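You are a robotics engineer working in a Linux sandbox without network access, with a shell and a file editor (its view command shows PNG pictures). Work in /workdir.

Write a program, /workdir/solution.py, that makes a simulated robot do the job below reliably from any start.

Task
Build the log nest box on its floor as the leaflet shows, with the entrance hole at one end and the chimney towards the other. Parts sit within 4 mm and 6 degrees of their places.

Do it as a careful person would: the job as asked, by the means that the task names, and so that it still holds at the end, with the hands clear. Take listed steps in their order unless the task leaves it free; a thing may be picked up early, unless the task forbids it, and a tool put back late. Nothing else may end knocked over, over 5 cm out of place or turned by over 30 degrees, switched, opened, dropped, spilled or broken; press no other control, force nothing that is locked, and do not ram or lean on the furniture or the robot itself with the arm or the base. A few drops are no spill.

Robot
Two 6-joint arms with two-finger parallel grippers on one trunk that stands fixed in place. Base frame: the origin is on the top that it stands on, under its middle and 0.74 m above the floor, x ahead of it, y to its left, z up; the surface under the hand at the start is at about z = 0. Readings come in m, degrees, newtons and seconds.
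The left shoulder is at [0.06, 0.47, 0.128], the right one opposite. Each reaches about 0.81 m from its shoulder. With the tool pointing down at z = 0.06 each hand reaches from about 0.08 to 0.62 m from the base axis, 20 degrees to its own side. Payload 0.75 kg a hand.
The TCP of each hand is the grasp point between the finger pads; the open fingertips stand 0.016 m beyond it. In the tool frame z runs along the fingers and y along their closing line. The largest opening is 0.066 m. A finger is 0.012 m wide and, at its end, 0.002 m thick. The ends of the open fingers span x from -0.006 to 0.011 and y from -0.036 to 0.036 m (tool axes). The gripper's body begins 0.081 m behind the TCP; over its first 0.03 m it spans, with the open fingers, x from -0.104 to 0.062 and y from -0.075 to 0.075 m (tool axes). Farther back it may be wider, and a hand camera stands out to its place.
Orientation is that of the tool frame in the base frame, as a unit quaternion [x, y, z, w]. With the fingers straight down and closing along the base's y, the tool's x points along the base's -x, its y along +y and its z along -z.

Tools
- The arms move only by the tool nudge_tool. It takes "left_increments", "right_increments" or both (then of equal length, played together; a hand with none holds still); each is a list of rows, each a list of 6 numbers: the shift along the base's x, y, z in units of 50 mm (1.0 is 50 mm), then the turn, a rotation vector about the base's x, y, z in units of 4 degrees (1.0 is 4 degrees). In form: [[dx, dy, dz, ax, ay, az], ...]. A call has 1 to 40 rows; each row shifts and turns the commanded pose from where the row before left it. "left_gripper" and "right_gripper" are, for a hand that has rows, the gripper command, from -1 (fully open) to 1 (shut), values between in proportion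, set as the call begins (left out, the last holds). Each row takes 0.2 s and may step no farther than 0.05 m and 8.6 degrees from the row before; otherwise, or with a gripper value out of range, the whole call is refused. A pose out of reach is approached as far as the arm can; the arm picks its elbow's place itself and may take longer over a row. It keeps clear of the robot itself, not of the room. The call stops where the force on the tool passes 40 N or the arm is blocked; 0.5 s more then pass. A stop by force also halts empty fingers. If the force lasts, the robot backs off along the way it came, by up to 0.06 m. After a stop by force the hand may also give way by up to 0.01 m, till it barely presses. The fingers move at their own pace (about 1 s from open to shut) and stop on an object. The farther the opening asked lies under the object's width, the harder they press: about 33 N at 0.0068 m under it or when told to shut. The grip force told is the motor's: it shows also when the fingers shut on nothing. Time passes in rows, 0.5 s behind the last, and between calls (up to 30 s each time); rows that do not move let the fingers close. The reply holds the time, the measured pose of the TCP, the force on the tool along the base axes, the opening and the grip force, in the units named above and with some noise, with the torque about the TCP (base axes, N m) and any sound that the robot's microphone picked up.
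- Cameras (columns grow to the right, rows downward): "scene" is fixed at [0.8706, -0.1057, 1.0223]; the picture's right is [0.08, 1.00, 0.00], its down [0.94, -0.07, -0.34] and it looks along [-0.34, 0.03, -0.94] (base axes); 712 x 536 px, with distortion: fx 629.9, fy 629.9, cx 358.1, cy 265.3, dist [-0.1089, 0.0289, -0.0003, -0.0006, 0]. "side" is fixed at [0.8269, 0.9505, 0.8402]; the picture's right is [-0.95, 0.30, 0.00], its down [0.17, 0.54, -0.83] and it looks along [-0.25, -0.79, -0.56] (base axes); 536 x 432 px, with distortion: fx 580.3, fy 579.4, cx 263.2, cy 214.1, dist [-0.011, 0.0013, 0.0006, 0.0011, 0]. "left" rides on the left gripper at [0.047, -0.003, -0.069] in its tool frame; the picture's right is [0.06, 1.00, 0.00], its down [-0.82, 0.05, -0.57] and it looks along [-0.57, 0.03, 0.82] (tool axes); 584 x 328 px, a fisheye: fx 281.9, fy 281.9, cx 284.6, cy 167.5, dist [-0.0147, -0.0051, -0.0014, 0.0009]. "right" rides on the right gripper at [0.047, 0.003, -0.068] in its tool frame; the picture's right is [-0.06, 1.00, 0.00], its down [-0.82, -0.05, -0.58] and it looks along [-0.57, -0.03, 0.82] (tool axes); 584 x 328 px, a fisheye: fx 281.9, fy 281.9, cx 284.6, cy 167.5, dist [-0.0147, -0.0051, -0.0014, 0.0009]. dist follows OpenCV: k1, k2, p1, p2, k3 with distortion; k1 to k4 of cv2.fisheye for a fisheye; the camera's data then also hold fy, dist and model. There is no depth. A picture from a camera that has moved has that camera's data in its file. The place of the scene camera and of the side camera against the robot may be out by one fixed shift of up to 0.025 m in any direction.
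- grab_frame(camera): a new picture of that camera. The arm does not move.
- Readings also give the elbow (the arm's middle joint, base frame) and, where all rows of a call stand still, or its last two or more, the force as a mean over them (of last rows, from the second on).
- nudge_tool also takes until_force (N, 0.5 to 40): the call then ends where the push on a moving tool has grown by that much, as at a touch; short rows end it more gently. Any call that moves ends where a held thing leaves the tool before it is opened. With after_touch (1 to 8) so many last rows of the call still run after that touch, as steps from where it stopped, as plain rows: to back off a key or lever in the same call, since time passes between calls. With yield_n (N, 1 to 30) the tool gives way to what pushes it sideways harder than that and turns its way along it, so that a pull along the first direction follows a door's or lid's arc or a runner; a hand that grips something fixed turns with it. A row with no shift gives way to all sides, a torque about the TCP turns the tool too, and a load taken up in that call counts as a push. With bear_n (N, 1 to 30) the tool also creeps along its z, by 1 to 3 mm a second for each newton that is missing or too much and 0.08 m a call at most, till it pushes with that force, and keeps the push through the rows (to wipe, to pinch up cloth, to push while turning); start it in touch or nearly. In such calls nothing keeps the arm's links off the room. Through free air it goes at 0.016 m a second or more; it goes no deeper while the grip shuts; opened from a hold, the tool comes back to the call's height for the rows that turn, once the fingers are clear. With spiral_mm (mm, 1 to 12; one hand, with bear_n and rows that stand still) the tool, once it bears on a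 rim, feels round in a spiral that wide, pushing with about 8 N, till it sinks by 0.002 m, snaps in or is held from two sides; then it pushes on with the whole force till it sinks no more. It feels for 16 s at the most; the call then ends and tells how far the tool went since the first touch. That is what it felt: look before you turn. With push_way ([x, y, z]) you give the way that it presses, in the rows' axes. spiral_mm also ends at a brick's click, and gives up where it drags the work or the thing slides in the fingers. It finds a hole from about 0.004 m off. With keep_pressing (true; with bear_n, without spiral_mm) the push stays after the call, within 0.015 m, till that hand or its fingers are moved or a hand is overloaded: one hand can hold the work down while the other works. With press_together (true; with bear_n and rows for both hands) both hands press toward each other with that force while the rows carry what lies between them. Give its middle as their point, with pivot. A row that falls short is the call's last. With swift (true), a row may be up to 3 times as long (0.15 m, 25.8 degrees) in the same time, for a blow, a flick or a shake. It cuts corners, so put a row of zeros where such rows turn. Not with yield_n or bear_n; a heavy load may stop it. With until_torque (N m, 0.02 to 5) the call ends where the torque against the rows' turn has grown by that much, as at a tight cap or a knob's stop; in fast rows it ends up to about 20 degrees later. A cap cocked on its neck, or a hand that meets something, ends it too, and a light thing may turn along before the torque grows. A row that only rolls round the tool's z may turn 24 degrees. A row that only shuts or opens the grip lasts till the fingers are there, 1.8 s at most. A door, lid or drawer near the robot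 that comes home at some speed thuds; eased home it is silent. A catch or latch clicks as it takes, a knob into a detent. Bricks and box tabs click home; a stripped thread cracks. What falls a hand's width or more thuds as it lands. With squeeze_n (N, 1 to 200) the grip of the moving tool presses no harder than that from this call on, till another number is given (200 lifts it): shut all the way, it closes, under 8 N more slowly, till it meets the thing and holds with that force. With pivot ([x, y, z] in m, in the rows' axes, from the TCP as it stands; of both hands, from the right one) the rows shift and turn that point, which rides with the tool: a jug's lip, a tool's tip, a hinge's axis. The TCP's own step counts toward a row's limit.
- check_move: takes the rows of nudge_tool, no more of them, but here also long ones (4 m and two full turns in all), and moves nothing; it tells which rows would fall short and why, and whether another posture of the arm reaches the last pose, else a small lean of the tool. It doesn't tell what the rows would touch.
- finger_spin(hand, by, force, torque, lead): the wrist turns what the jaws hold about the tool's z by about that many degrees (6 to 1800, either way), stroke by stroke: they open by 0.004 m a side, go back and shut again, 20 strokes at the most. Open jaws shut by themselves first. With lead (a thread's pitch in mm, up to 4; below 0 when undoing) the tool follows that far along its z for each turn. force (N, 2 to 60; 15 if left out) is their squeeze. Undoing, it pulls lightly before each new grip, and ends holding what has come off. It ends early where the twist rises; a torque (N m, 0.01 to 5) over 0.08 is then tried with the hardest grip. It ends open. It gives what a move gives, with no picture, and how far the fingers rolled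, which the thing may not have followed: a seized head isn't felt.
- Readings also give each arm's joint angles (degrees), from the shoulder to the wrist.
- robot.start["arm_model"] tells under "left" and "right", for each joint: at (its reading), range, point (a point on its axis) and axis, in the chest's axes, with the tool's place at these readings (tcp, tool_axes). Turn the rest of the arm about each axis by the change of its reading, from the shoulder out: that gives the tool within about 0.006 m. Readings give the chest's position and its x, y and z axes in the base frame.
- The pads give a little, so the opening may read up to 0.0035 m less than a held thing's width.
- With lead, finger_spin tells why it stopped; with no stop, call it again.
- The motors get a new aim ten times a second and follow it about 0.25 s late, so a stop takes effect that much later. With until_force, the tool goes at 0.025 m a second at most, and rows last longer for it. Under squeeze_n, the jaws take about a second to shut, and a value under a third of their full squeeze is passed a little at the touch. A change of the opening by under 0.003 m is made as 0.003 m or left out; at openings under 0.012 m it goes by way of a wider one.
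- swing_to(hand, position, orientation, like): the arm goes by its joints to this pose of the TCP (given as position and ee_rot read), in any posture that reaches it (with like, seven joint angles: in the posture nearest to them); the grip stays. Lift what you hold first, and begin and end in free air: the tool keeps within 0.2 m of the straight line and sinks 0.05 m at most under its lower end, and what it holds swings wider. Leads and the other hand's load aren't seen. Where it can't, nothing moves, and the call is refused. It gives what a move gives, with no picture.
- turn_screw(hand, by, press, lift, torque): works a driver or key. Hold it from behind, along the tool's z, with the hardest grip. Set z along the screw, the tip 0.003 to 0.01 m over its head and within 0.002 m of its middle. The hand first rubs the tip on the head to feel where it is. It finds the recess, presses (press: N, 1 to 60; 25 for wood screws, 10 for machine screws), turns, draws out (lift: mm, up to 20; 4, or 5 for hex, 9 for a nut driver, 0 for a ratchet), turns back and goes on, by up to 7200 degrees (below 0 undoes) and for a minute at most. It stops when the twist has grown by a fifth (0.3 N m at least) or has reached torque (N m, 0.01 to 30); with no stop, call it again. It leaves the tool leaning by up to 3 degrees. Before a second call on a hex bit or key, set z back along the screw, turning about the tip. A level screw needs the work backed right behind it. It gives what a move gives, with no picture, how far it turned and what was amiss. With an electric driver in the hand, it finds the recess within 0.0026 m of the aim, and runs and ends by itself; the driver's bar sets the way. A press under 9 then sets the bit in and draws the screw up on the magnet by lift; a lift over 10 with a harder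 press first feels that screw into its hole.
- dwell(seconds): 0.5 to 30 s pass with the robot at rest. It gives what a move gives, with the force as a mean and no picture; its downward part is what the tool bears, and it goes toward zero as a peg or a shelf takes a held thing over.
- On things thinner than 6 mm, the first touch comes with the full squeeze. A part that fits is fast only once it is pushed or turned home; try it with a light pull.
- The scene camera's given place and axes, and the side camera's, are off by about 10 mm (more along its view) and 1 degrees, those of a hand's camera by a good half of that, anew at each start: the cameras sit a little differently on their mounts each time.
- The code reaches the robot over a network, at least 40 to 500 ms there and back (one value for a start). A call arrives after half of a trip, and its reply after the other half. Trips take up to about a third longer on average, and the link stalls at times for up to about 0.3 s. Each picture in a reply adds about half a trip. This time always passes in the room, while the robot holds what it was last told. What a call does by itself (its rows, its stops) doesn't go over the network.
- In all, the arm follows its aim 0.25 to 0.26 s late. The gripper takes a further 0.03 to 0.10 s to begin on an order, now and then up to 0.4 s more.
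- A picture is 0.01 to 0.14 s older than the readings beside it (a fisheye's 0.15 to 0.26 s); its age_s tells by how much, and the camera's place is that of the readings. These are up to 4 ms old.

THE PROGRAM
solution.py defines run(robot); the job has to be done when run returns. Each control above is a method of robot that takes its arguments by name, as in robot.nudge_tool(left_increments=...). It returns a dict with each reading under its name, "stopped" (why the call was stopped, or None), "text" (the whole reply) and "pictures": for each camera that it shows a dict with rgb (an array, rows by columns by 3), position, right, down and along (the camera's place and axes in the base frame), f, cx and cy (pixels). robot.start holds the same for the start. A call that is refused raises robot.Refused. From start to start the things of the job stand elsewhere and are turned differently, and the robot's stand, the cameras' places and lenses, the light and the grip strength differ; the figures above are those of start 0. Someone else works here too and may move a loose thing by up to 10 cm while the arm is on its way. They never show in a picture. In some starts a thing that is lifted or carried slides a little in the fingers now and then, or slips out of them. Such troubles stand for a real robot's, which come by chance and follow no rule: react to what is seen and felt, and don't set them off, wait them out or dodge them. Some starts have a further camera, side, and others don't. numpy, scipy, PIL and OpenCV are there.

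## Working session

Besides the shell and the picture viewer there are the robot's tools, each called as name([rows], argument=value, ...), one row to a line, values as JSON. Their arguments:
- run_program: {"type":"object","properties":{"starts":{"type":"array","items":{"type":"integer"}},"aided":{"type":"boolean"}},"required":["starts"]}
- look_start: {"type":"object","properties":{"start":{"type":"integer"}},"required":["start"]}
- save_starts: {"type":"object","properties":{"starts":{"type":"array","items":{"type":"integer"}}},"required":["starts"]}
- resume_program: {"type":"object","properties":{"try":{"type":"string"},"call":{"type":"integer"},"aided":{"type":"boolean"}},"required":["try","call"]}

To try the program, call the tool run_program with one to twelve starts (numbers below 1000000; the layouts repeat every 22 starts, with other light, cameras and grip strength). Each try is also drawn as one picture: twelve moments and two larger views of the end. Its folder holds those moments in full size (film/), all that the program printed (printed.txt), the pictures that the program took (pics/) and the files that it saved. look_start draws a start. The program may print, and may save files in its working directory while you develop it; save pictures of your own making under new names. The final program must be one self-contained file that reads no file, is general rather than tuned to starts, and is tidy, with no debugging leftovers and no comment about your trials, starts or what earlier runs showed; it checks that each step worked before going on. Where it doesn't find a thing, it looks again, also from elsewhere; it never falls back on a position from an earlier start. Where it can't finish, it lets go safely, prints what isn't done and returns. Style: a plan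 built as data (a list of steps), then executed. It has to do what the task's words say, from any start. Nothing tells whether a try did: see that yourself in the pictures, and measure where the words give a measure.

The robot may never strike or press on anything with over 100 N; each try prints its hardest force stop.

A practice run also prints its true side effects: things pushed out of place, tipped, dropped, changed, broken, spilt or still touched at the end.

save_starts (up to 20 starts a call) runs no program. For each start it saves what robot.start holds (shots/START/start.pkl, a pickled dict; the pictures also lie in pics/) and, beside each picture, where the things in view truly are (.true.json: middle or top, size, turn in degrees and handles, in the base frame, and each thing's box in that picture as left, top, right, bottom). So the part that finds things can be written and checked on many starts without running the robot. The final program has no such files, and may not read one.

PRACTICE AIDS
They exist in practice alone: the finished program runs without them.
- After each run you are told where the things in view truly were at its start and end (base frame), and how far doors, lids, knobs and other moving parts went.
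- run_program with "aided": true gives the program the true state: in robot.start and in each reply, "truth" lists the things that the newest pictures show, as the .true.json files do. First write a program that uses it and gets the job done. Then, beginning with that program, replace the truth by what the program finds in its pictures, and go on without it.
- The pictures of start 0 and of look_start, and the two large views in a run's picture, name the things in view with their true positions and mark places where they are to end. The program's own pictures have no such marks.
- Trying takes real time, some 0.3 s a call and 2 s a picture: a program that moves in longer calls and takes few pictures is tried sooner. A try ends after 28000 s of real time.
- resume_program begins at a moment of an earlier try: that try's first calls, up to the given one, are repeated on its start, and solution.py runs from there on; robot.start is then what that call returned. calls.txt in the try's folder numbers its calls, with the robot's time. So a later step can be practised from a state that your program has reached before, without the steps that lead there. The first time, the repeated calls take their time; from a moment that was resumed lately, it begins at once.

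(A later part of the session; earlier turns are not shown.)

View /workdir/v/a.png

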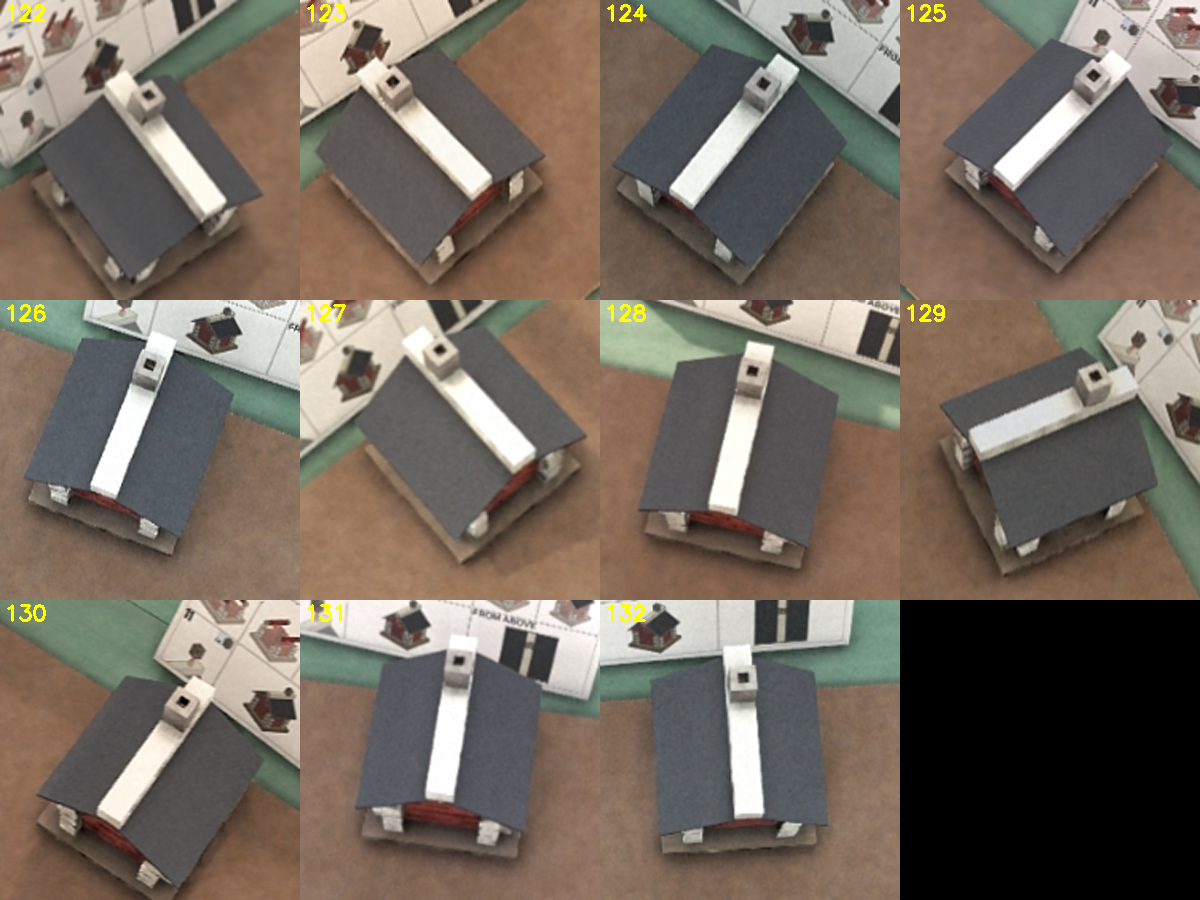

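```bash
cd /workdir; cat src/c_views.py; cat src/d_finding.py
```

```text
# ---------------------------------------------------------------- pictures, and fitting poses to them

def likeness(rgb, colour, shade=1.0):
    """From 0 to 1: how well pixels suit a colour, which may lie in shade with that share of the light."""
    red, green, blue = np.moveaxis(np.log(rgb + 4), -1, 0)
    a, b, spread_a, spread_b, slope, dark, light = np.moveaxis(TINTS[colour], -1, 0)
    redder, bluer = red - green - a, blue - green - b
    lit, shaded = (np.maximum(0, np.maximum(np.log(dark * share + 4) - green, green - np.log(light + 4))) / 0.15 for share in (1, shade))
    misfit = (redder / spread_a) ** 2 + ((bluer - slope * redder) / spread_b) ** 2 + np.minimum(lit ** 2, 2 + shaded ** 2)
    return (1 / (1 + misfit / 6) ** 2).astype(np.float32)


def developed(rgb, balance):
    """The balanced picture, with burnt-out reds and greens raised as far as the blue beside them suggests."""
    red, green, blue = np.moveaxis(rgb * balance, -1, 0)
    burnt, warmth = np.clip((rgb - 220.0) / 20, 0, 1), np.maximum(1, (green + 1) / (blue + 1))
    green = green * warmth ** (0.35 * burnt[..., 1])
    return np.float32(np.dstack([red + burnt[..., 0] * np.maximum(0, green * warmth ** 0.6 - red), green, blue]))


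def sample(image, pixels):
    where = pixels.reshape(pixels.shape[0], -1, 2).astype(np.float32)
    values = cv2.remap(image, where, None, cv2.INTER_LINEAR, borderMode=cv2.BORDER_REPLICATE)
    return values.reshape(pixels.shape[:-1] + image.shape[2:])


def camera_pose(picture):
    axes = np.column_stack([picture["right"], picture["down"], picture["along"]])
    return pose(picture["position"], Rotation.from_matrix(axes).as_matrix())


class Outline:
    """Points where a picture should show a border between two colours."""

    def __init__(self, **columns):
        self.__dict__.update(columns)

    def keep(self, chosen):
        return Outline(**{name: column[chosen] for name, column in self.__dict__.items()})


class View:
    """A picture with its lens, the camera's pose in the room, and the robot's parts that are in the way."""

    def __init__(self, picture, balance=1.0):
        self.image = developed(picture["rgb"], balance)
        self.size = np.array(self.image.shape[1::-1])
        self.focal = np.array([picture["f"], picture.get("fy", picture["f"])])
        self.centre = np.array([picture["cx"], picture["cy"]])
        self.fisheye = picture.get("model") == "fisheye"
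        self.lens = np.array(picture.get("dist", np.zeros(5)), float)
        self.T = camera_pose(picture)
        self.riding, self.screens, self.maps = [], [], {}
        self.subjects, self.weight = None, 1.0

    def map(self, colour, blur=1.2):
        if (colour, blur) not in self.maps:
            self.maps[colour, blur] = cv2.GaussianBlur(likeness(self.image, colour), (0, 0), blur)
        return self.maps[colour, blur]

    def project(self, local):
        x, y, z = np.moveaxis(local, -1, 0)
        k = self.lens
        if self.fisheye:
            radius = np.maximum(np.hypot(x, y), 1e-9)
            angle = np.arctan2(radius, z)
            scale = angle * np.polyval([*k[3::-1], 1], angle ** 2) / radius
            return np.stack([x * scale, y * scale], -1) * self.focal + self.centre
        x, y = x / np.maximum(z, MM), y / np.maximum(z, MM)
        r2 = np.minimum(x * x + y * y, 1.0)
        scale = 1 + r2 * (k[0] + r2 * (k[1] + r2 * k[4]))
        flat = [x * scale + 2 * k[2] * x * y + k[3] * (r2 + 2 * x * x), y * scale + k[2] * (r2 + 2 * y * y) + 2 * k[3] * x * y]
        return np.stack(flat, -1) * self.focal + self.centre

    def pixels(self, points):
        return self.project(apply(inverse(self.T), points))

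    def holds(self, pixels):
        inside = ((pixels > 3) & (pixels < self.size - 4)).all(-1)
        return inside & (np.linalg.norm(pixels - self.centre, axis=-1) < 275) if self.fisheye else inside

    def rays(self, pixels):
        matrix = np.array([[self.focal[0], 0, self.centre[0]], [0, self.focal[1], self.centre[1]], [0, 0, 1]])
        undistort = cv2.fisheye.undistortPoints if self.fisheye else cv2.undistortPoints
        flat = undistort(np.array(pixels, float).reshape(-1, 1, 2), matrix, self.lens).reshape(-1, 2)
        return unit(np.column_stack([flat, np.ones(len(flat))])) @ self.T[:3, :3].T

    def cast(self, things, rays):
        in_the_way = self.screens + [Thing(thing.kind, self.T @ thing.T) for thing in self.riding]
        return cast(things + in_the_way, self.T[:3, 3], rays)

    def render(self, things, low, high, stride):
        """A grid of pixels, and the depth, the colour and the number of the thing that each should show."""
        pixels = np.stack(np.meshgrid(*map(np.arange, low, high, (stride, stride))), -1)
        depth, colour, owner = (column.reshape(pixels.shape[:2]) for column in self.cast(things, self.rays(pixels)))
        return pixels, depth, np.where(self.holds(pixels), colour, HIDDEN), owner

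    def outline(self, things, spacing=5, subjects=None, blind=(FINGER, HIDDEN)):
        eye, pixel = self.T[:3, 3], 1 / self.focal[0]
        parts = []
        for thing in subjects or self.subjects or things:
            shape, number = thing.shape, things.index(thing)
            towards = apply(inverse(thing.T), eye) - shape.points
            size = np.linalg.norm(towards, axis=1) * pixel
            stride = np.maximum(1, np.round(spacing * size / MM)).astype(int)
            k = np.flatnonzero(((shape.count + stride // 2) % stride == 0) & (shape.inset > 1.2 * size))
            k = k[((towards[k] * shape.front[k]).sum(1) > 0) | ((towards[k] * shape.back[k]).sum(1) > 0)]
            parts.append((apply(thing.T, shape.points[k]), shape.tangents[k] @ thing.T[:3, :3].T, np.full(len(k), number)))
        point, tangent, owner = map(np.concatenate, zip(*parts))
        ray = unit(point - eye)
        line = Outline(point=point, tangent=tangent, owner=owner, ray=ray, depth=np.linalg.norm(point - eye, axis=1),
                       pixel=self.pixels(point), side=unit(np.cross(ray, tangent)) * pixel)
        line = line.keep(self.holds(line.pixel) & (ray @ self.T[:3, 2] > 0.3))

        def beside(step):
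            found = self.cast(things, np.vstack([line.ray - step * line.side, line.ray + step * line.side]))
            return [column.reshape(2, -1) for column in found]

        depth, (line.before, line.after), owner = beside(0.02)
        in_shadow = (owner[0] != owner[1]) & (depth.max(0) < line.depth + 1.2 * MM)
        line = line.keep((depth.min(0) > line.depth - 0.7 * MM) & (line.before != line.after) & ~in_shadow
                         & ~np.isin(line.before, blind) & ~np.isin(line.after, blind))
        _, (before, after), _ = beside(2.5)
        line = line.keep((before == line.before) & (after == line.after))
        along = unit(self.pixels(line.point + 1e-5 * line.tangent) - line.pixel)
        normal = along[:, ::-1] * (-1, 1)
        stretch = ((self.pixels(line.point + 0.01 * line.side * line.depth[:, None]) - line.pixel) * normal).sum(1) / 0.01
        line.normal = normal * np.sign(stretch)[:, None]
        line.pull = line.side * (np.abs(stretch) / line.depth / pixel ** 2)[:, None]
        return line

    def measure(self, line, reach):
        """How many pixels beside each point its border truly lies, and how far to trust that."""
        if not len(line.pixel):
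            return np.zeros(0), np.zeros(0)
        steps = np.arange(-reach - 3, reach + 4)
        across = line.pixel[:, None] + steps[:, None] * line.normal[:, None]
        along = line.normal[:, None, ::-1] * (1, -1)
        profile = sum(sample(self.image, across + k * along) for k in (-1, 0, 1)) / 3
        before, after = (profile[:, :-6] + profile[:, 1:-5]) / 2, (profile[:, 5:-1] + profile[:, 6:]) / 2
        suits = 1.0
        for rgb, own, other in (before, line.before[:, None], line.after[:, None]), (after, line.after[:, None], line.before[:, None]):
            suits = suits * np.where(own == ANY, 1 - 0.9 * likeness(rgb, other), likeness(rgb, own, 0.3))
        change = unit(after - before)
        slope = profile[:, 2:] - profile[:, :-2]
        early, here, late = ((slope[:, k:k + 2 * reach + 1] * change).sum(2) for k in (1, 2, 3))
        score = np.sqrt(suits) * np.minimum(here / 40, 1) * ((here >= early) & (here > late) & (suits > 0.02))
        score = score * np.exp(-0.5 * (steps[3:-3] / (reach + 1)) ** 2)
        row, best = np.arange(len(score)), score.argmax(1)
        window = (profile[row[:, None], best[:, None] + np.arange(7)] * change[row, best][:, None]).sum(2)
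        rise = np.maximum(np.diff(window, axis=1), 0) ** 2
        offset = best - reach + rise @ (np.arange(6) - 2.5) / (rise.sum(1) + 1e-6)
        return offset, self.weight * np.minimum(1, 2.5 * score[row, best]) * (score[row, best] > 0.06)


@dataclass
class Tie:
    """What is known beforehand: the item's pose is near offset, taken from the base's pose if there is a base."""
    item: object
    offset: np.ndarray
    doubt: np.ndarray
    base: object = None

    def rows(self, columns):
        J = np.zeros((6, 6 * len(columns)))
        J[:, columns[self.item]] = np.eye(6)
        expected = self.offset if self.base is None else self.base.T @ self.offset
        if self.base in columns:
            J[:, columns[self.base]] = -np.eye(6)
            J[:3, columns[self.base]][:, 3:] = cross_matrix(expected[:3, 3] - self.base.T[:3, 3])
        scale = np.linalg.inv(np.linalg.cholesky(self.doubt))
        return scale @ J, scale @ gap(expected, self.item.T)


class Support:
    """How well a fit is borne out: by what share of the outline, in all and for the worst way of sliding."""

    def __init__(self, normals, found, doubt):
        self.expected, self.found, self.doubt = len(found), found.sum(), doubt
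        self.share = self.found / (self.expected + 2)
        self.weakest = eigh(*(part.T @ part + 3 * np.eye(3) for part in (normals[found], normals)), eigvals_only=True)[0]
        self.good = self.found >= 8 and self.share > 0.4 and self.weakest > 0.3
        self.doubtful = self.expected >= 15 and not self.good
        self.poor = self.doubtful and (self.share < 0.33 or self.weakest < 0.22)


def edge_rows(view, things, line, columns):
    """How the outline moves in the picture when the camera or a thing moves."""
    J = np.zeros((len(line.pixel), 6 * len(columns)))
    for item, own, sign in [(view, slice(None), -1)] + [(thing, line.owner == n, 1) for n, thing in enumerate(things)]:
        if item in columns:
            J[own, columns[item]] = sign * np.hstack([line.pull[own], np.cross(line.point[own] - item.T[:3, 3], line.pull[own])])
    return J


def solve(J, offset, trust, prior, wanted, reach):
    """The step that suits most of the measured offsets, its covariance, and which offsets it suits."""
    step = np.zeros(J.shape[1])
    for tolerance in reach, reach / 2, max(reach / 4, 0.5), max(reach / 4, 0.5):
        weighted = J.T * (trust / (1 + ((offset - J @ step) / tolerance) ** 2))
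        doubt = np.linalg.inv(weighted @ J + prior.T @ prior)
        step = doubt @ (weighted @ offset + prior.T @ wanted)
    return step, doubt, (trust > 0) & (np.abs(offset - J @ step) < 1.2)


def fit(views, things, ties, reaches, subjects=None):
    """Moves the tied cameras and things until their outlines lie on the borders in the pictures."""
    columns = {tie.item: slice(6 * n, 6 * n + 6) for n, tie in enumerate(ties)}
    for reach in reaches:
        lines = [view.outline(things, 5 if reach < 6 else 8, subjects) for view in views]
        offset, trust = map(np.concatenate, zip(*(view.measure(line, reach) for view, line in zip(views, lines))))
        J = np.vstack([edge_rows(view, things, line, columns) for view, line in zip(views, lines)])
        prior, wanted = map(np.concatenate, zip(*(tie.rows(columns) for tie in ties)))
        step, doubt, found = solve(J, offset, trust, prior, wanted, reach)
        for item, column in columns.items():
            item.T = moved(item.T, step[column])
    owner = np.concatenate([line.owner for line in lines])
    source = np.repeat(np.arange(len(views)), [len(line.owner) for line in lines])
    normals = unit(np.vstack([line.pull for line in lines]))
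    return {item: Support(normals[numbers == n], found[numbers == n], doubt[columns[item], columns[item]])
            for group, numbers in ((things, owner), (views, source)) for n, item in enumerate(group) if item in columns}


def best_motion(views, lines, colours, stack, blur):
    """The motion of the outlines after which the colours suit their own sides best and the opposite ones least."""
    score = np.zeros(len(stack))
    for view, line in zip(views, lines):
        line = line.keep(np.isin(line.before, colours) | np.isin(line.after, colours))
        line = line.keep(slice(None, None, 1 + len(line.pixel) // 150))
        pixels = view.pixels(line.point @ stack[:, :3, :3].transpose(0, 2, 1) + stack[:, None, :3, 3])
        for colour in colours:
            inward = (1 + blur) * line.normal * (1.0 * (line.after == colour) - (line.before == colour))[:, None]
            own = inward.any(1)
            if own.any():
                inside, outside = (sample(view.map(colour, blur), pixels[:, own] + k * inward[own]) for k in (1, -1))
                score += (inside - outside).sum(1)
    return stack[score.argmax()]


def search(views, things, item, doubt, count, riders=()):
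    """Tries poses that the doubt allows for a camera, or a thing with its riders, ever nearer to the best one so far."""
    random = np.random.default_rng(0)
    for scale, blur, number in (1.3, 3, count), (0.45, 2, count // 4), (0.15, 1.2, count // 4):
        steps = random.normal(size=(number, 6)) @ np.linalg.cholesky(doubt).T * scale
        steps[0] = 0
        stack = motions(item.T[:3, 3], steps)
        if item in views:
            item.T = inverse(best_motion([item], [item.outline(things, 9)], [RED, PINE, SLATE], stack, blur)) @ item.T
        else:
            colours = [colour for colour in set(item.shape.colours) if colour < ANY]
            motion = best_motion(views, [view.outline(things, 5, [item, *riders]) for view in views], colours, stack, blur)
            for thing in item, *riders:
                thing.T = motion @ thing.T


def find_mount(shots, mount):
    """The camera's pose on its hand, from the fingers' outlines in pictures with known openings."""
    hand, views = shift(z=1), [view for view, _ in shots]

    def outlines(camera):
        for view, width in shots:
            view.T = camera
            yield view.outline(gripper(hand, width), 8, blind=(HIDDEN,))

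    shifts = np.array(list(itertools.product(*[np.arange(-16, 17, 2) * MM] * 3, [0], [0], [0])))
    camera = inverse(best_motion(views, list(outlines(hand @ mount)), [FINGER], motions(np.zeros(3), shifts), 2)) @ hand @ mount
    prior = np.linalg.inv(np.linalg.cholesky(spread(8, 0.7)))
    for reach in 6, 4, 3, 2, 2:
        lines = list(outlines(camera))
< truncated 42 characters >, zip(*(view.measure(line, reach) for view, line in zip(views, lines))))
        J = np.vstack([edge_rows(view, [], line, {view: slice(6)}) for view, line in zip(views, lines)])
        camera = moved(camera, solve(J, offset, trust, prior, prior @ gap(hand @ mount, camera), reach)[0])
    return inverse(hand) @ camera


# ---------------------------------------------------------------- finding things in a picture

BOARD_TOP = 12 * MM
FEET = {"log": 0.8 * MM, "ridge pole": 0.4 * MM}
CELL = 3 * MM
AREA = np.stack(np.meshgrid(np.arange(0.06, 0.86, CELL), np.arange(-0.8, 0.8, CELL), indexing="ij"), -1)

# The ways in which each kind of thing can lie.
UPRIGHT, TIPPED = np.eye(4), turn("x", 90)
RESTS = {kind: [UPRIGHT] for kind in ("board", "leaflet", "floor", "roof")}
RESTS.update({kind: [UPRIGHT, TIPPED] for kind in ("log", "plain gable", "entrance gable", "ridge pole", "chimney")})
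ROLLS = {"log": [UPRIGHT, TIPPED], "ridge pole": [UPRIGHT, TIPPED], "chimney": [UPRIGHT, TIPPED, turn("y", 90)]}
FIXTURES = "board", "leaflet", "floor"


def white_balance(rgb):
    """The gains that give the board, seen round the red parts, its usual colour."""
    rgb = cv2.blur(rgb.astype(np.float32), (3, 3))
    red = cv2.morphologyEx(np.uint8(rgb[..., 0] > 1.75 * rgb[..., 1] + 8), cv2.MORPH_OPEN, np.ones((4, 4)))
    away = cv2.distanceTransform(1 - red, cv2.DIST_L2, 3)
    around = rgb[(away > 6) & (away < 16)]
    around = around[(around[:, 0] > 1.08 * around[:, 1]) & (around[:, 0] < 1.6 * around[:, 1])]
    return BOARD_RGB / np.median(around, axis=0) if len(around) > 200 else np.ones(3)


def levelled(T):
    """The pose after the least turn that sets one of its axes upright."""
    axis = T[:3, np.abs(T[2, :3]).argmax()]
    hinge = np.cross(axis, (0, 0, np.sign(axis[2])))
    return moved(T, [0, 0, 0, *unit(hinge) * np.arcsin(np.linalg.norm(hinge))])


def lay(thing, board):
    """Lowers a thing on to the board or the table. Tells whether it is sure to lie level there."""
    corners = apply(thing.T, thing.shape.corners)
    on_board = np.zeros(9, bool)
    if board is not None and thing.kind != "board":
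        local = apply(inverse(board.T), np.vstack([corners, thing.middle]))
        on_board = (np.abs(local[:, :2]) < board.shape.high[:2]).all(1)
    thing.T = shift(z=BOARD_TOP * on_board[-1] + FEET.get(thing.kind, 0) - corners[:, 2].min()) @ thing.T
    level = on_board.all() or not on_board.any() or thing.kind in ("floor", "leaflet")
    thing.doubt = spread((10, 10, 0.3), (0.15, 0.15, 5)) if level else spread((10, 10, 3), (2, 2, 5))
    return level


def probes(kind, rest):
    """Groups of points on a lying thing that show one colour, and groups beside it that lack its main colour."""
    thing = Thing(kind, rest)
    corners = apply(rest, thing.shape.corners)
    low, high = corners.min(0), corners.max(0)
    xs, ys = (np.linspace(a + 4 * MM, b - 4 * MM, int(np.clip((b - a) / (6 * MM), 3, 25)) | 1) for a, b in zip(low[:2], high[:2]))
    eye = np.array([0, 0, 100.0])
    rays = unit(np.array([(x, y, 0) for x in xs for y in ys]) - eye)
    depth, colours, owner = cast([thing], eye, rays)
    points = (eye + rays * depth[:, None] + (0, 0, BOARD_TOP * (kind not in ("board", "leaflet")) - low[2]))[owner == 0]
    colours = colours[owner == 0]
    groups = [(colour, True, points[(colours == colour) & ((points[:, 0] > 0) == half)])
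              for colour in set(colours) if colour < ANY for half in (False, True)]
    for outward in np.vstack([np.eye(3)[:2], -np.eye(3)[:2]]):
        rim = points[points @ outward > (points @ outward).max() - MM]
        groups.append((np.bincount(colours[colours < ANY]).argmax(), False, rim + outward * (12 * MM + (high - low).max() / 60)))
    most = 18 if (high - low).max() < 0.3 else 90
    return [(colour, shows, np.random.default_rng(0).permutation(group)[:most if shows else most // 3])
            for colour, shows, group in groups if len(group)]


def sightings(view, known, kind, rest, board):
    """Poses at which the colours that the known things leave unexplained suit this kind of thing, best first."""
    *_, colour, owner = view.render(known, (0, 0), view.size, 2)
    taken = cv2.resize(np.float32((owner >= 0) & (colour != BOARD) | np.isin(colour, (FINGER, HIDDEN))), tuple(view.size))
    groups, margin, maps = probes(kind, rest), int(0.55 / CELL), {}

    def seen_from_above(colour, level):
        if (colour, level) not in maps:
            pixels = view.pixels(np.dstack([AREA, np.full(AREA.shape[:2], level * 6 * MM)]))
            free = (1 - sample(taken, pixels)) * view.holds(pixels)
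            maps[colour, level] = np.pad(free * sample(view.map(colour), pixels) + (1 - free) * 0.2, margin, constant_values=0.2)
        return maps[colour, level]

    score, yaw = np.zeros((2, *AREA.shape[:2]), np.float32)
    for degrees in range(-30, 31, 3) if kind == "leaflet" else range(-180, 180, 5):
        product = 1.0
        for colour, shows, points in groups:
            cells = np.round(apply(turn("z", degrees), points) / (CELL, CELL, 6 * MM)).astype(int) + (margin, margin, 0)
            mean = sum(seen_from_above(colour, k)[i:i + len(score), j:j + score.shape[1]] for i, j, k in cells) / len(cells)
            product *= mean if shows else 1 - 0.7 * mean
        yaw[product > score] = degrees
        score = np.maximum(score, product)
    score **= 1 / (len(groups) - 4)
    if board is not None:
        outside = (np.abs((AREA - board.T[:2, 3]) @ board.T[:2, :2]) - board.shape.high[:2]).max(2)
        score *= np.clip(1.2 - outside / 0.3, 0, 1)
    while score.max() > 0.15:
        i, j = np.unravel_index(score.argmax(), score.shape)
        yield shift(*AREA[i, j]) @ turn("z", yaw[i, j]) @ rest
        score[max(i - 6, 0):i + 7, max(j - 6, 0):j + 7] = 0


def suitability(rgb, colours):
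    return np.where(colours == ANY, 0.35, likeness(rgb, colours, 0.3))


def preference(views, known, thing, rival=None):
    """From -1 to 1: how much better the pictures suit a thing than a rival, or nothing, where the two would look different."""
    values = [np.zeros(20)]
    for view in views:
        box = view.pixels(np.vstack([apply(each.T, each.shape.corners) for each in (thing, rival) if each]))
        low, high = np.maximum(box.min(0), 0), np.minimum(box.max(0), view.size)
        if (high - low > 2).all():
            stride = max(1.5, np.sqrt(np.prod(high - low) / 4000))
            (pixels, _, own, _), (_, _, other, _) = (view.render(known + [each] * bool(each), low, high, stride) for each in (thing, rival))
            differ = (own != other) & (own != HIDDEN) & (other != HIDDEN)
            rgb = sample(view.image, pixels)[differ]
            values.append(suitability(rgb, own[differ]) - suitability(rgb, other[differ]))
    return np.concatenate(values).mean()


def peg_shows(view, roof):
    """From -1 to 1: whether the picture shows the outline of a roof's peg against that roof."""
    line = view.outline([roof], 2)
    line = line.keep(((line.before == PINE) | (line.after == PINE)) & (line.before != ANY) & (line.after != ANY))
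    _, trust = view.measure(line, 2)
    return np.where(trust > 0, 1, -1).sum() / (len(trust) + 25)


def patches(shape):
    """Points spread over a body's skin, the way that each faces, and its colour."""
    size = shape.high - shape.low
    counts = np.maximum(2, np.round(size / np.sqrt(size @ np.roll(size, 1) / 110))).astype(int)
    grid = [low + extent * (np.arange(count) + 0.5) / count for low, extent, count in zip(shape.low, size, counts)]
    found = []
    for normal in np.vstack([np.eye(3), -np.eye(3)]):
        rays = unit(np.array(list(itertools.product(*([0] if n else line for n, line in zip(normal, grid))))) - 100 * normal)
        near, way, colour = shape.cast(100 * normal, rays)
        found += [(100 * normal + ray * far, normal, tint) for ray, far, tint in zip(rays[near], way, colour) if far < np.inf and tint < ANY]
    return map(np.array, zip(*found))


def novelty(view, known, colours):
    """On a coarse grid: how much better each pixel suits these colours than the known things, and how far off those are."""
    pixels, depth, expected, _ = view.render(known, (0, 0), view.size, 2)
    rgb, open_to_view = sample(view.image, pixels), (expected != HIDDEN) & (expected != FINGER)
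    gains = np.zeros((ANY, *depth.shape), np.float32)
    for colour in colours:
        gains[colour] = cv2.GaussianBlur((likeness(rgb, colour, 0.3) - suitability(rgb, expected)) * open_to_view, (0, 0), 0.8)
    return gains, np.minimum(depth, 9)


def blots(view, gain, depth, size):
    """Points in the room behind the blots of a gain that are no wider than that size."""
    _, labels, boxes, _ = cv2.connectedComponentsWithStats(np.uint8(cv2.erode(gain, np.ones((2, 2))) > 0.3))
    rows, columns = np.nonzero((labels > 0) & (boxes[labels, 2:4].max(2) * 2 * depth / view.focal[0] < 1.5 * size))
    if not len(rows):
        return []
    return list(view.T[:3, 3] + view.rays(2 * np.column_stack([columns, rows])) * (depth[rows, columns, None] - 25 * MM))


def relief(things):
    """The height of what lies in each cell of the area."""
    eye = np.array([0.4, 0, 100])
    rays = unit(np.insert(AREA, 2, 0, 2).reshape(-1, 3) - eye)
    return (eye[2] + rays[:, 2] * cast(things, eye, rays)[0]).reshape(AREA.shape[:2])


def tumble(views, known, kind, near, reach):
    """The pose in which a fallen thing, resting on whatever lies there, best explains what the known things don't."""
    shape, random = SHAPES[kind], np.random.default_rng(0)
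    points, normals, colours = patches(shape)
    maps, main = [novelty(view, known, set(colours)) for view in views], np.bincount(colours).argmax()
    seeds = [seed for view, (gains, depth) in zip(views, maps) for seed in blots(view, gains[main], depth, np.linalg.norm(shape.high - shape.low))
             if (np.abs(seed - near)[:2] < reach).all()]
    if not seeds:
        return None
    ground, centre = relief(known), points.mean(0)

    def ranking(R, at):
        """Drops the poses on to the relief, and ranks them by the colours seen and by how firmly they rest."""
        levers, facing = (np.float32(vectors @ R.transpose(0, 2, 1)) for vectors in (points - centre, normals))
        i, j = np.clip((levers[..., :2] + at[:, None, :2] - AREA[0, 0]) / CELL + 0.5, 0, np.array(ground.shape) - 1).astype(int).T
        gaps = levers[..., 2] - ground[i.T, j.T]
        at[:, 2] = -gaps.min(1)
        wobble = np.max([np.where(sign * levers[..., k] > 0, gaps, 1).min(1) for k in (0, 1) for sign in (1, -1)], axis=0) + at[:, 2]
        score, skin = -wobble / (70 * MM), levers + np.float32(at[:, None])
        for view, (gains, depth) in zip(views, maps):
            towards = np.float32(view.T[:3, 3]) - skin
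            far = np.linalg.norm(towards, axis=2)
            u, v = np.clip(view.pixels(skin) / 2 + 0.5, 0, np.array(depth.shape[::-1]) - 1).astype(int).T
            shown = np.maximum(0, (facing * towards).sum(2) / far) * (far < depth[v.T, u.T] + 8 * MM)
            score += (shown * gains[colours, v.T, u.T]).sum(1) * 4 / (len(points) * len(views))
        return np.argsort(-score)

    count = 10000
    tilts = Rotation.from_rotvec(random.normal(size=(count, 3)) * random.choice([0, 10, 25, 45], (count, 1)) * DEG)
    yaws = Rotation.from_rotvec(random.uniform(-np.pi, np.pi, (count, 1)) * (0, 0, 1))
    R = (yaws * tilts).as_matrix() @ random.choice(RESTS[kind], count)[:, :3, :3]
    at = random.choice(seeds, count) - (R @ (random.choice(points[colours == main], count) - centre)[..., None])[..., 0]
    for scale in 14, 10, 7, 4, 2:
        best = np.repeat(ranking(R, at)[:60], 40)
        steps = random.normal(size=(len(best), 6)) * scale * np.repeat([MM, DEG], 3) * random.uniform(size=(len(best), 1))
        R, at = Rotation.from_rotvec(steps[:, 3:]).as_matrix() @ R[best], at[best] + steps[:, :3]
    best = ranking(R, at)[0]
    return Thing(kind, pose(at[best] - R[best] @ centre, R[best]), spread(5, 5))


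def refine(views, known, thing, board):
    """Fits a thing that lies roughly so to the pictures. Tells what share of its outline they bear out."""
    lay(thing, board)
    degrees = 0.7 / np.linalg.norm(thing.shape.high - thing.shape.low)
    search(views, known + [thing], thing, spread((6, 6, 0.01), (0.01, 0.01, degrees)), 1200)
    lay(thing, board)
    return fit(views, known + [thing], [Tie(thing, thing.T, thing.doubt)], (3, 2, 2), [thing])[thing].share


def fallen(views, known, kind, board, near, reach):
    """The ways in which a fallen thing may lie, each with the share of its outline that the pictures bear out."""
    rough = tumble(views, known, kind, near, reach)
    for roll in ROLLS.get(kind, [UPRIGHT]) + [turn("x", 45), turn("x", -45)] * (kind in ROLLS) if rough else []:
        thing, flat = replace(rough, T=rough.T @ roll), Thing(kind, levelled(rough.T @ roll))
        if lay(flat, board) and abs(flat.middle[2] - thing.middle[2]) < 4 * MM and distance(flat.T, thing.T)[1] < 6:
            yield refine(views[-1:], known, flat, board), flat
        else:
            yield 0.85 * fit(views, known + [thing], [Tie(thing, thing.T, spread(3, 4))], (5, 3, 2, 2), [thing])[thing].share, thing


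def likeliest(views, known, tried, count=1, least=0.35):
    """Up to count of the tried things that outline and colours bear out best, and that overlap no others."""
    tried = [(share, preference(views, known, thing), thing) for share, thing in tried if share > least]
    found = []
    for share, colouring, thing in sorted(tried, key=lambda entry: -entry[0] * entry[1]):
        core = apply(thing.T, 0.7 * thing.shape.skin) + 0.3 * thing.middle - 0.3 * thing.T[:3, 3]
        depth = min((other.shape.clearance(apply(inverse(other.T), core), MM) for other in known + found if other.kind != "board"), default=0)
        coloured = colouring > (0 if thing.kind in FIXTURES else min(0.2, 0.8 - share))
        if len(found) < count and coloured and (depth > -2 * MM or thing.kind == "roof"):
            thing.T = thing.T @ turn("x", 180 * (thing.kind in ROLLS and thing.T[2, 2] < 0))
            found.append(thing)
    return found


def find(view, known, kind, count, board, any_way_up=True, least=0.35):
    """Up to count things of a kind that the picture shows besides the known ones."""
    tried = list(fallen([view], known, kind, board, board.middle, (0.32, 0.62))) if any_way_up and board and kind not in FIXTURES else []
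    for rest in RESTS[kind][:1 + any_way_up]:
        own = []
        for T in sightings(view, known, kind, rest, board):
            if len(own) == count + 4:
                break
            if all(np.linalg.norm((other.T - T)[:2, 3]) > 30 * MM for share, other in own if share > 0.5):
                thing = Thing(kind, T)
                own.append((refine([view], known, thing, board), thing))
        tried += own
    return likeliest([view], known, tried, count, least)
```

```bash
cd /workdir; cat src/e_arm.py
```

```text
# ---------------------------------------------------------------- an arm: where it truly is, and how to get it elsewhere

class Trouble(Exception):
    """Something did not go as meant."""


PINCH = np.array([2.9, 0, 10]) * MM
FULL_WIDTH = 66 * MM
SHOULDER, WRIST = np.eye(6, dtype=bool)[1], np.arange(6) > 2

# How much each way of missing a pose matters.
TAKING = np.repeat([1.0 * MM, 1.2 * DEG], 3)
SEATING = np.array([0.5 * MM, 0.5 * MM, 0.5 * MM, 1.0 * DEG, 1.0 * DEG, 0.4 * DEG])
RUBBING = SEATING * (1, 1, 1, 3, 3, 1)

# For each joint: how far it sags for each unit of weight on it, how far friction holds it back without and for each
# unit of weight, how all that drifts with the posture, and how it scatters from move to move.
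SAG, PLAY, BINDING, DRIFT, SCATTER = np.array([
    (0, 0.15, 0.17, 0.86, 0.4, 0), (0.3, 0.05, 0.92, 0.07, 0.05, 0.28), (0, 0.1, -0.12, 0, 0, 0),
    (0.06, 0.1, 0.1, 0.05, 0.05, 0.06), (0.07, 0.13, 0.12, 0.17, 0.19, 0.18)]) * DEG

# What separates the true pose from the readings: the joints' zeros, their give under the arm's weight,
# the places of the base and of the tool, and a rest that holds only near the present posture.
ZEROS, GIVE, BASE, TOOL, REST = (slice(n, n + 6) for n in range(0, 30, 6))
ERRORS = np.repeat([2.2 * DEG, 2.2 * DEG, 0.3 * DEG, 0.6 * DEG, 20 * MM, 0.7 * DEG, MM, 0.5 * DEG, 1.2 * MM, 0.3 * DEG], 3)


def tool_pose(x, y, z, yaw=0, lean=0):
    return shift(x, y, z) @ turn("z", yaw) @ turn("y", 180 - lean)


def weight(q):
    """What each joint bears of the arm's own weight."""
    (s, s3, s4), (c, c3, c4) = (f([q[1] + q[2], q[3], q[4]]) for f in (np.sin, np.cos))
    elbow = 3.7 * s + 0.8 * (s * c4 + c * c3 * s4)
    return np.array([0, 6 * np.sin(q[1]) + elbow, elbow, -0.8 * s * s3 * s4, 0.8 * (c * s4 + s * c3 * c4), 0])


class Arm:
    def __init__(self, robot, side):
        self.robot, self.side = robot, side
        start = robot.start
        model, chest = start["arm_model"][side], np.array(start["chest position"])
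        points = np.vstack([np.array(model["point"])[[1, 3, 5]], model["tcp"]]) + chest
        self.shoulder, self.lengths = points[0], np.linalg.norm(np.diff(points, axis=0), axis=1)
        self.q = self.inverse_kinematics(pose(points[3], np.transpose(model["tool_axes"])))
        self.signs = np.sign((self.jacobian(self.q, chest)[3:].T * np.delete(model["axis"], 2, 0)).sum(1))
        self.zeros = self.q - self.signs * np.delete(model["at"], 2) * DEG
        limits = np.sort(self.zeros + self.signs * np.delete(model["range"], 2, 0).T * DEG, axis=0)
        self.low, self.high = limits[0] + 3 * DEG, limits[1] - 3 * DEG
        self.low[[1, 2, 4]] = -25 * DEG, 17 * DEG, 12 * DEG
        self.width = start[f"{side}_width"]
        self.mount = self.read_mount = inverse(self.read_pose(start)) @ camera_pose(start["pictures"][side])
        self.error, self.doubt = np.zeros(len(ERRORS)), np.diag(ERRORS ** 2)
        # Each joint sags from its aim and stops short of it by its play. The aim itself is known only by reckoning.
        self.aim = self.inverse_kinematics(shift(z=8 * MM) @ levelled(self.read_pose(start)))
        self.drag = np.array([np.zeros(6), SAG, PLAY])
        self.drag_doubt = np.diag(np.concatenate([[2 * MM] * 3, [0.25 * DEG] * 3, DRIFT, 0.15 * SAG, DRIFT + 0.1 * PLAY]) ** 2)
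        self.idle = np.zeros(6, bool)
        self.other = self.load = self.grip = self.thickness = None

    def read_pose(self, reading):
        return pose(reading[f"{self.side}_position"], Rotation.from_quat(reading[f"{self.side}_ee_rot"]).as_matrix())

    def frames(self, q):
        frame, frames = pose(self.shoulder), []
        for axis, angle, length in zip("zyyzyz", q / DEG, (0, 0, self.lengths[0], self.lengths[1], 0, self.lengths[2])):
            frame = frame @ shift(z=length) @ turn(axis, angle)
            frames.append(frame)
        return frames

    def inverse_kinematics(self, T):
        upper, fore, tool = self.lengths
        wrist = T[:3, 3] - tool * T[:3, 2] - self.shoulder
        span = np.linalg.norm(wrist)
        if not 0.1 < span < upper + fore:
            return None
        waist, slope = np.arctan2(wrist[1], wrist[0]), np.arctan2(np.hypot(*wrist[:2]), wrist[2])
        first = slope - np.arccos((upper ** 2 + span ** 2 - fore ** 2) / (2 * upper * span))
        second = slope + np.arccos((fore ** 2 + span ** 2 - upper ** 2) / (2 * fore * span))
        M = turn("y", -second / DEG) @ turn("z", -waist / DEG) @ T
        return np.array([waist, first, second - first, np.arctan2(M[1, 2], M[0, 2]),
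                         np.arccos(np.clip(M[2, 2], -1, 1)), np.arctan2(M[2, 1], -M[2, 0])])

    def jacobian(self, q, point):
        frames = self.frames(q)
        axes = np.array([frame[:3, k] for frame, k in zip(frames, (2, 1, 1, 2, 1, 2))])
        return np.hstack([np.cross(axes, point - np.array(frames)[:, :3, 3]), axes]).T

    @staticmethod
    def bend(q, error):
        """How far the joints truly stand from their readings."""
        return error[ZEROS] + error[GIVE] * (weight(q) - (0, 6, 3, 0, 0, 0))

    def tool(self, q=None, error=None):
        """Where the tool truly is at these readings."""
        q, error = self.q if q is None else q, self.error if error is None else error
        chain = self.frames(q + self.bend(q, error))[-1]
        return moved(moved(np.eye(4), error[BASE]) @ chain @ moved(np.eye(4), error[TOOL]), error[REST])

    def joints_for(self, T):
        """The readings at which the tool truly has this pose, or None if it is out of reach."""
        base, tool = (inverse(moved(np.eye(4), self.error[part])) for part in (BASE, TOOL))
        true = self.inverse_kinematics(base @ moved(T, -self.error[REST]) @ tool)
        if true is None:
            return None
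        return true - self.bend(true - self.bend(true, self.error), self.error)

    def posture(self, T):
        q = self.joints_for(T)
        if q is None:
            raise Trouble(f"the {self.side} arm cannot reach that far")
        return q

    def overhang(self, q):
        """How far the wrist stands out from the waist's axis."""
        return self.lengths[:2] @ np.sin([q[1], q[1] + q[2]])

    def strain(self, q):
        """How awkward a posture is; infinite beyond the joints' limits."""
        if q is None or (q < self.low).any() or (q > self.high).any() or self.overhang(q) < 0.1:
            return np.inf
        spare = np.minimum(np.minimum(q - self.low, self.high - q) / DEG, 26)
        return 0.25 * ((30 / (spare + 4) - 1) ** 2).sum() + 0.05 * (q[3] ** 2 + q[5] ** 2)

    def body(self, q=None, width=None):
        """The fingers, the palm and the two links."""
        q = self.q if q is None else q
        base, frames = moved(np.eye(4), self.error[BASE]), self.frames(q + self.bend(q, self.error))
        links = [Thing("upper arm", base @ frames[1]), Thing("forearm", base @ frames[2])]
        return gripper(self.tool(q), self.width if width is None else width) + links

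    def cargo(self, q=None):
        """The load in that posture, if there is one."""
        return [Thing(self.load.kind, self.tool(q) @ self.grip)] if self.load else []

    def raised(self, q, height):
        """The posture in which shoulder and wrist have lifted the fingertips straight up by that height."""
        goal, step = shift(z=height) @ self.frames(q)[-1] @ pose(PINCH), np.zeros(6)
        for _ in range(2 * bool(height)):
            tip = self.frames(q + step)[-1] @ pose(PINCH)
            J = self.jacobian(q + step, tip[:3, 3]) * (SHOULDER | WRIST) / TAKING[:, None]
            step = np.linalg.solve(J.T @ J + 200 * np.eye(6), J.T @ (gap(goal, tip) / TAKING + J @ step))
        return np.clip(q + step, np.minimum(q, self.low), np.maximum(q, self.high))

    def lifted(self, q, level):
        """The posture in which the shoulder, and after it the elbow, have lifted the tool towards that level."""
        for joint, least in (1, -22 * DEG), (2, 30 * DEG):
            step = np.eye(6)[joint] * DEG
            while self.tool(q)[2, 3] < level and q[joint] > least and self.overhang(q - step) > 0.14:
                q = q - step
        return q

    def withdrawn(self, height):
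        """The posture in which the open fingers have left what was between them."""
        back = self.joints_for(self.tool() @ shift(z=-height))
        return back if abs(self.tool()[2, 1]) > 0.3 and back is not None else self.raised(self.q, height)

    def has_lost_load(self):
        return self.load is not None and self.width < 0.6 * self.thickness

    # -- learning from the hand's camera

    def camera(self):
        """The camera's expected pose, and how that depends on the errors."""
        T = self.tool() @ self.mount
        steps = np.eye(len(ERRORS)) * 1e-5
        return T, np.array([gap(self.tool(error=self.error + step) @ self.mount, T) for step in steps]).T / 1e-5

    def camera_doubt(self):
        H = self.camera()[1]
        return H @ self.doubt @ H.T

    def learn(self, seen, doubt_left):
        """Takes in where a fit has put the camera."""
        for _ in range(3):
            T, H = self.camera()
            before = H @ self.doubt @ H.T
            gain = self.doubt @ H.T @ np.linalg.inv(before)
            self.error = self.error + gain @ gap(seen, T)
        left = np.linalg.inv(np.linalg.inv(doubt_left + spread(0.2, 0.05)) + 1e-3 * np.linalg.inv(before))
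        self.doubt = self.doubt - gain @ (before - left) @ gain.T

    def forget(self, share, upset=0):
        """Lets that share of what is known about the rest lapse, and allows for an upset of so many times its size."""
        keep = np.ones(len(ERRORS))
        keep[REST] = 1 - share
        self.error = self.error * keep
        self.doubt = self.doubt * np.outer(keep, keep) + np.diag((1 - keep ** 2) * ERRORS ** 2)
        self.doubt[REST, REST] += np.diag((upset * ERRORS[REST]) ** 2)

    def note(self, T, q):
        """Takes in a new reading of the tool's pose together with the joint angles, which are rounded differently."""
        chain = self.frames(q)[-1]
        J = self.jacobian(q, chain[:3, 3]) * 0.05 * DEG
        q = q + 0.05 * DEG * J.T @ np.linalg.solve(J @ J.T + spread(0.1, 0.06), gap(T, chain))
        self.forget(1 - np.exp(-np.linalg.norm(q - self.q) / (60 * DEG) - 0.01))
        self.q = q
        if self.load:
            self.load.T = self.tool() @ self.grip

    # -- moving

    def read(self, reply):
        self.note(self.read_pose(reply), self.zeros + self.signs * np.delete(reply[f"{self.side}_joint angles"], 2) * DEG)
        self.width = reply[f"{self.side}_width"]

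    def send(self, rows, **options):
        reply = self.robot.nudge_tool(**{f"{self.side}_increments": np.round(rows, 6).tolist()}, **options)
        self.read(reply)
        if reply["stopped"]:
            offset = self.other.aim - self.other.q
            self.other.read(reply)
            self.other.aim = self.other.q + offset
            self.break_off(f"was stopped: {reply['stopped']}")

    def break_off(self, why):
        self.aim, self.idle = self.q, np.zeros(6, bool)
        self.drag_doubt[:6, :6] += spread(3, 0.5)
        raise Trouble(f"the {self.side} arm {why}")

    def rows_to(self, aim, pace):
        """Rows that take the joints to a new aim, easing in and out."""
        for count in itertools.count(2):
            speed = np.minimum(1, np.minimum(np.arange(count) + 0.6, count - 0.6 - np.arange(count)) / 2.5)
            path = [self.frames(self.aim + share * (aim - self.aim))[-1] for share in np.cumsum([0, *speed]) / speed.sum()]
            steps = np.array([gap(after, before) for before, after in zip(path, path[1:])])
            if (np.linalg.norm(steps.reshape(-1, 2, 3), axis=2) < pace * np.array([45 * MM, 8.2 * DEG])).all():
                self.aim = aim
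                return list(steps / np.repeat([50 * MM, 4 * DEG], 3))

    def move(self, *goals, pace=1.0, touching=False, bearing=False, opening=None):
        """Takes the readings through these postures, allowing for sag and play. Idle joints rest in the middle of their play."""
        options = {} if opening is None else {f"{self.side}_gripper": 1 - 2 * opening / FULL_WIDTH}
        start, way, rows = self.q, np.zeros(6), []
        for before, goal in zip((start,) + goals, goals):
            way = np.where(np.abs(goal - before) > 0.02 * DEG, np.sign(goal - before), way)
            way[SHOULDER & bearing] = 1
            sag, play = self.sag_and_play(goal)
            rows += self.rows_to(np.where(self.idle & (way == 0), self.aim, goal - sag + way * play), pace) + [np.zeros(6)]
        self.idle = way == 0
        for first in range(0, len(rows), 40):
            self.send(rows[first:first + 40], **options)
        if np.abs(self.q - goals[-1]).max() > 8 * DEG:
            self.break_off("did not get where it was sent")
        if not touching:
            self.learn_drag(goals[-1], way, min(1, np.linalg.norm(goals[-1] - start) / (40 * DEG)))

    def sag_and_play(self, q):
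        return self.drag[0] + self.drag[1] * weight(q), np.maximum(0, self.drag[2] + BINDING * np.abs(weight(q)))

    def learn_drag(self, goal, way, change):
        """Corrects the aim, the sag and the play by how far the joints that moved or slipped have missed their goal."""
        self.drag_doubt[6:, 6:] += np.diag(np.outer([0.2 + change, 0, 0.1 + 0.4 * change], DRIFT).ravel() ** 2)
        miss = self.q - goal
        slip = 0.5 * np.sign(miss) * (way == 0) * ~WRIST * (np.abs(miss) > 0.15 * DEG)
        moving = way + slip != 0
        T = self.frames(self.aim)[-1]
        from_pose = np.linalg.inv(self.jacobian(self.aim, T[:3, 3])) @ block_diag(np.eye(3), T[:3, :3])
        H = np.hstack([from_pose, np.eye(6), np.diag(weight(goal)), -np.diag(way + slip)])[moving]
        scatter = np.diag(((1 + 0.5 * change + 2 * np.abs(slip)) * SCATTER)[moving] ** 2)
        gain = self.drag_doubt @ H.T @ np.linalg.inv(H @ self.drag_doubt @ H.T + scatter)
        step = (gain @ np.clip(miss + slip * self.sag_and_play(goal)[1], -DEG, DEG)[moving]).reshape(4, 6)
        self.aim, self.drag = self.aim + from_pose @ step[0], self.drag + step[1:]
        self.drag_doubt = self.drag_doubt - gain @ H @ self.drag_doubt

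    def set_opening(self, opening, **options):
        self.send([np.zeros(6)], **{f"{self.side}_gripper": 1 - 2 * opening / FULL_WIDTH}, **options)

    def fewest_moves(self, T, point, tolerance, choices=((0, 0), (1, 0), (0, 1), (1, 1))):
        """A posture near enough to a pose, at a point, that leaves the waist and the elbow as they stand if it can."""
        exact = self.posture(T)
        J = self.jacobian(exact + self.bend(exact, self.error), point - self.error[BASE][:3]) / tolerance[:, None]
        scatter = (np.linalg.norm(J, axis=0) * SCATTER) ** 2
        options = []
        for waist, elbow in choices:
            free = np.array([waist, 1, elbow, 1, 1, 1], bool)
            off = (self.q - exact) * ~free
            off[free] = -np.linalg.lstsq(J[:, free], J @ off, rcond=None)[0]
            options.append((((J @ off) ** 2).sum() + scatter @ free, np.where(free, exact + off, self.q)))
        return min(options, key=lambda option: option[0])[1]

    def poise(self, T, point, tolerance, height):
        """Brings the tool to that height, from where shoulder and wrist can lower it to a pose. Tells how far it had to go."""
        start = self.tool()
        for _ in range(4):
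            above = self.raised(self.fewest_moves(T, point, tolerance), height)
            if (np.abs(above - self.q) < np.array([0.01, 0.35, 0.01, 0.7, 0.7, 1]) * DEG).all():
                break
            self.move(np.where(SHOULDER & (np.abs(above - self.q) < 0.35 * DEG), self.q, above), pace=0.4)
        return distance(self.tool(), start)[0]

    def descend(self, T, point, tolerance, pace, bearing=False):
        """Trims the wrist, and then lowers the tool straight to a pose."""
        goal = self.fewest_moves(T, point, tolerance, [(0, 0)])
        height = apply(self.tool() - self.tool(goal), PINCH)[2]
        trimmed = [] if bearing or height < 4 * MM else [self.raised(goal, height - MM)]
        self.move(*trimmed, goal, pace=pace, touching=True, bearing=bearing)
```

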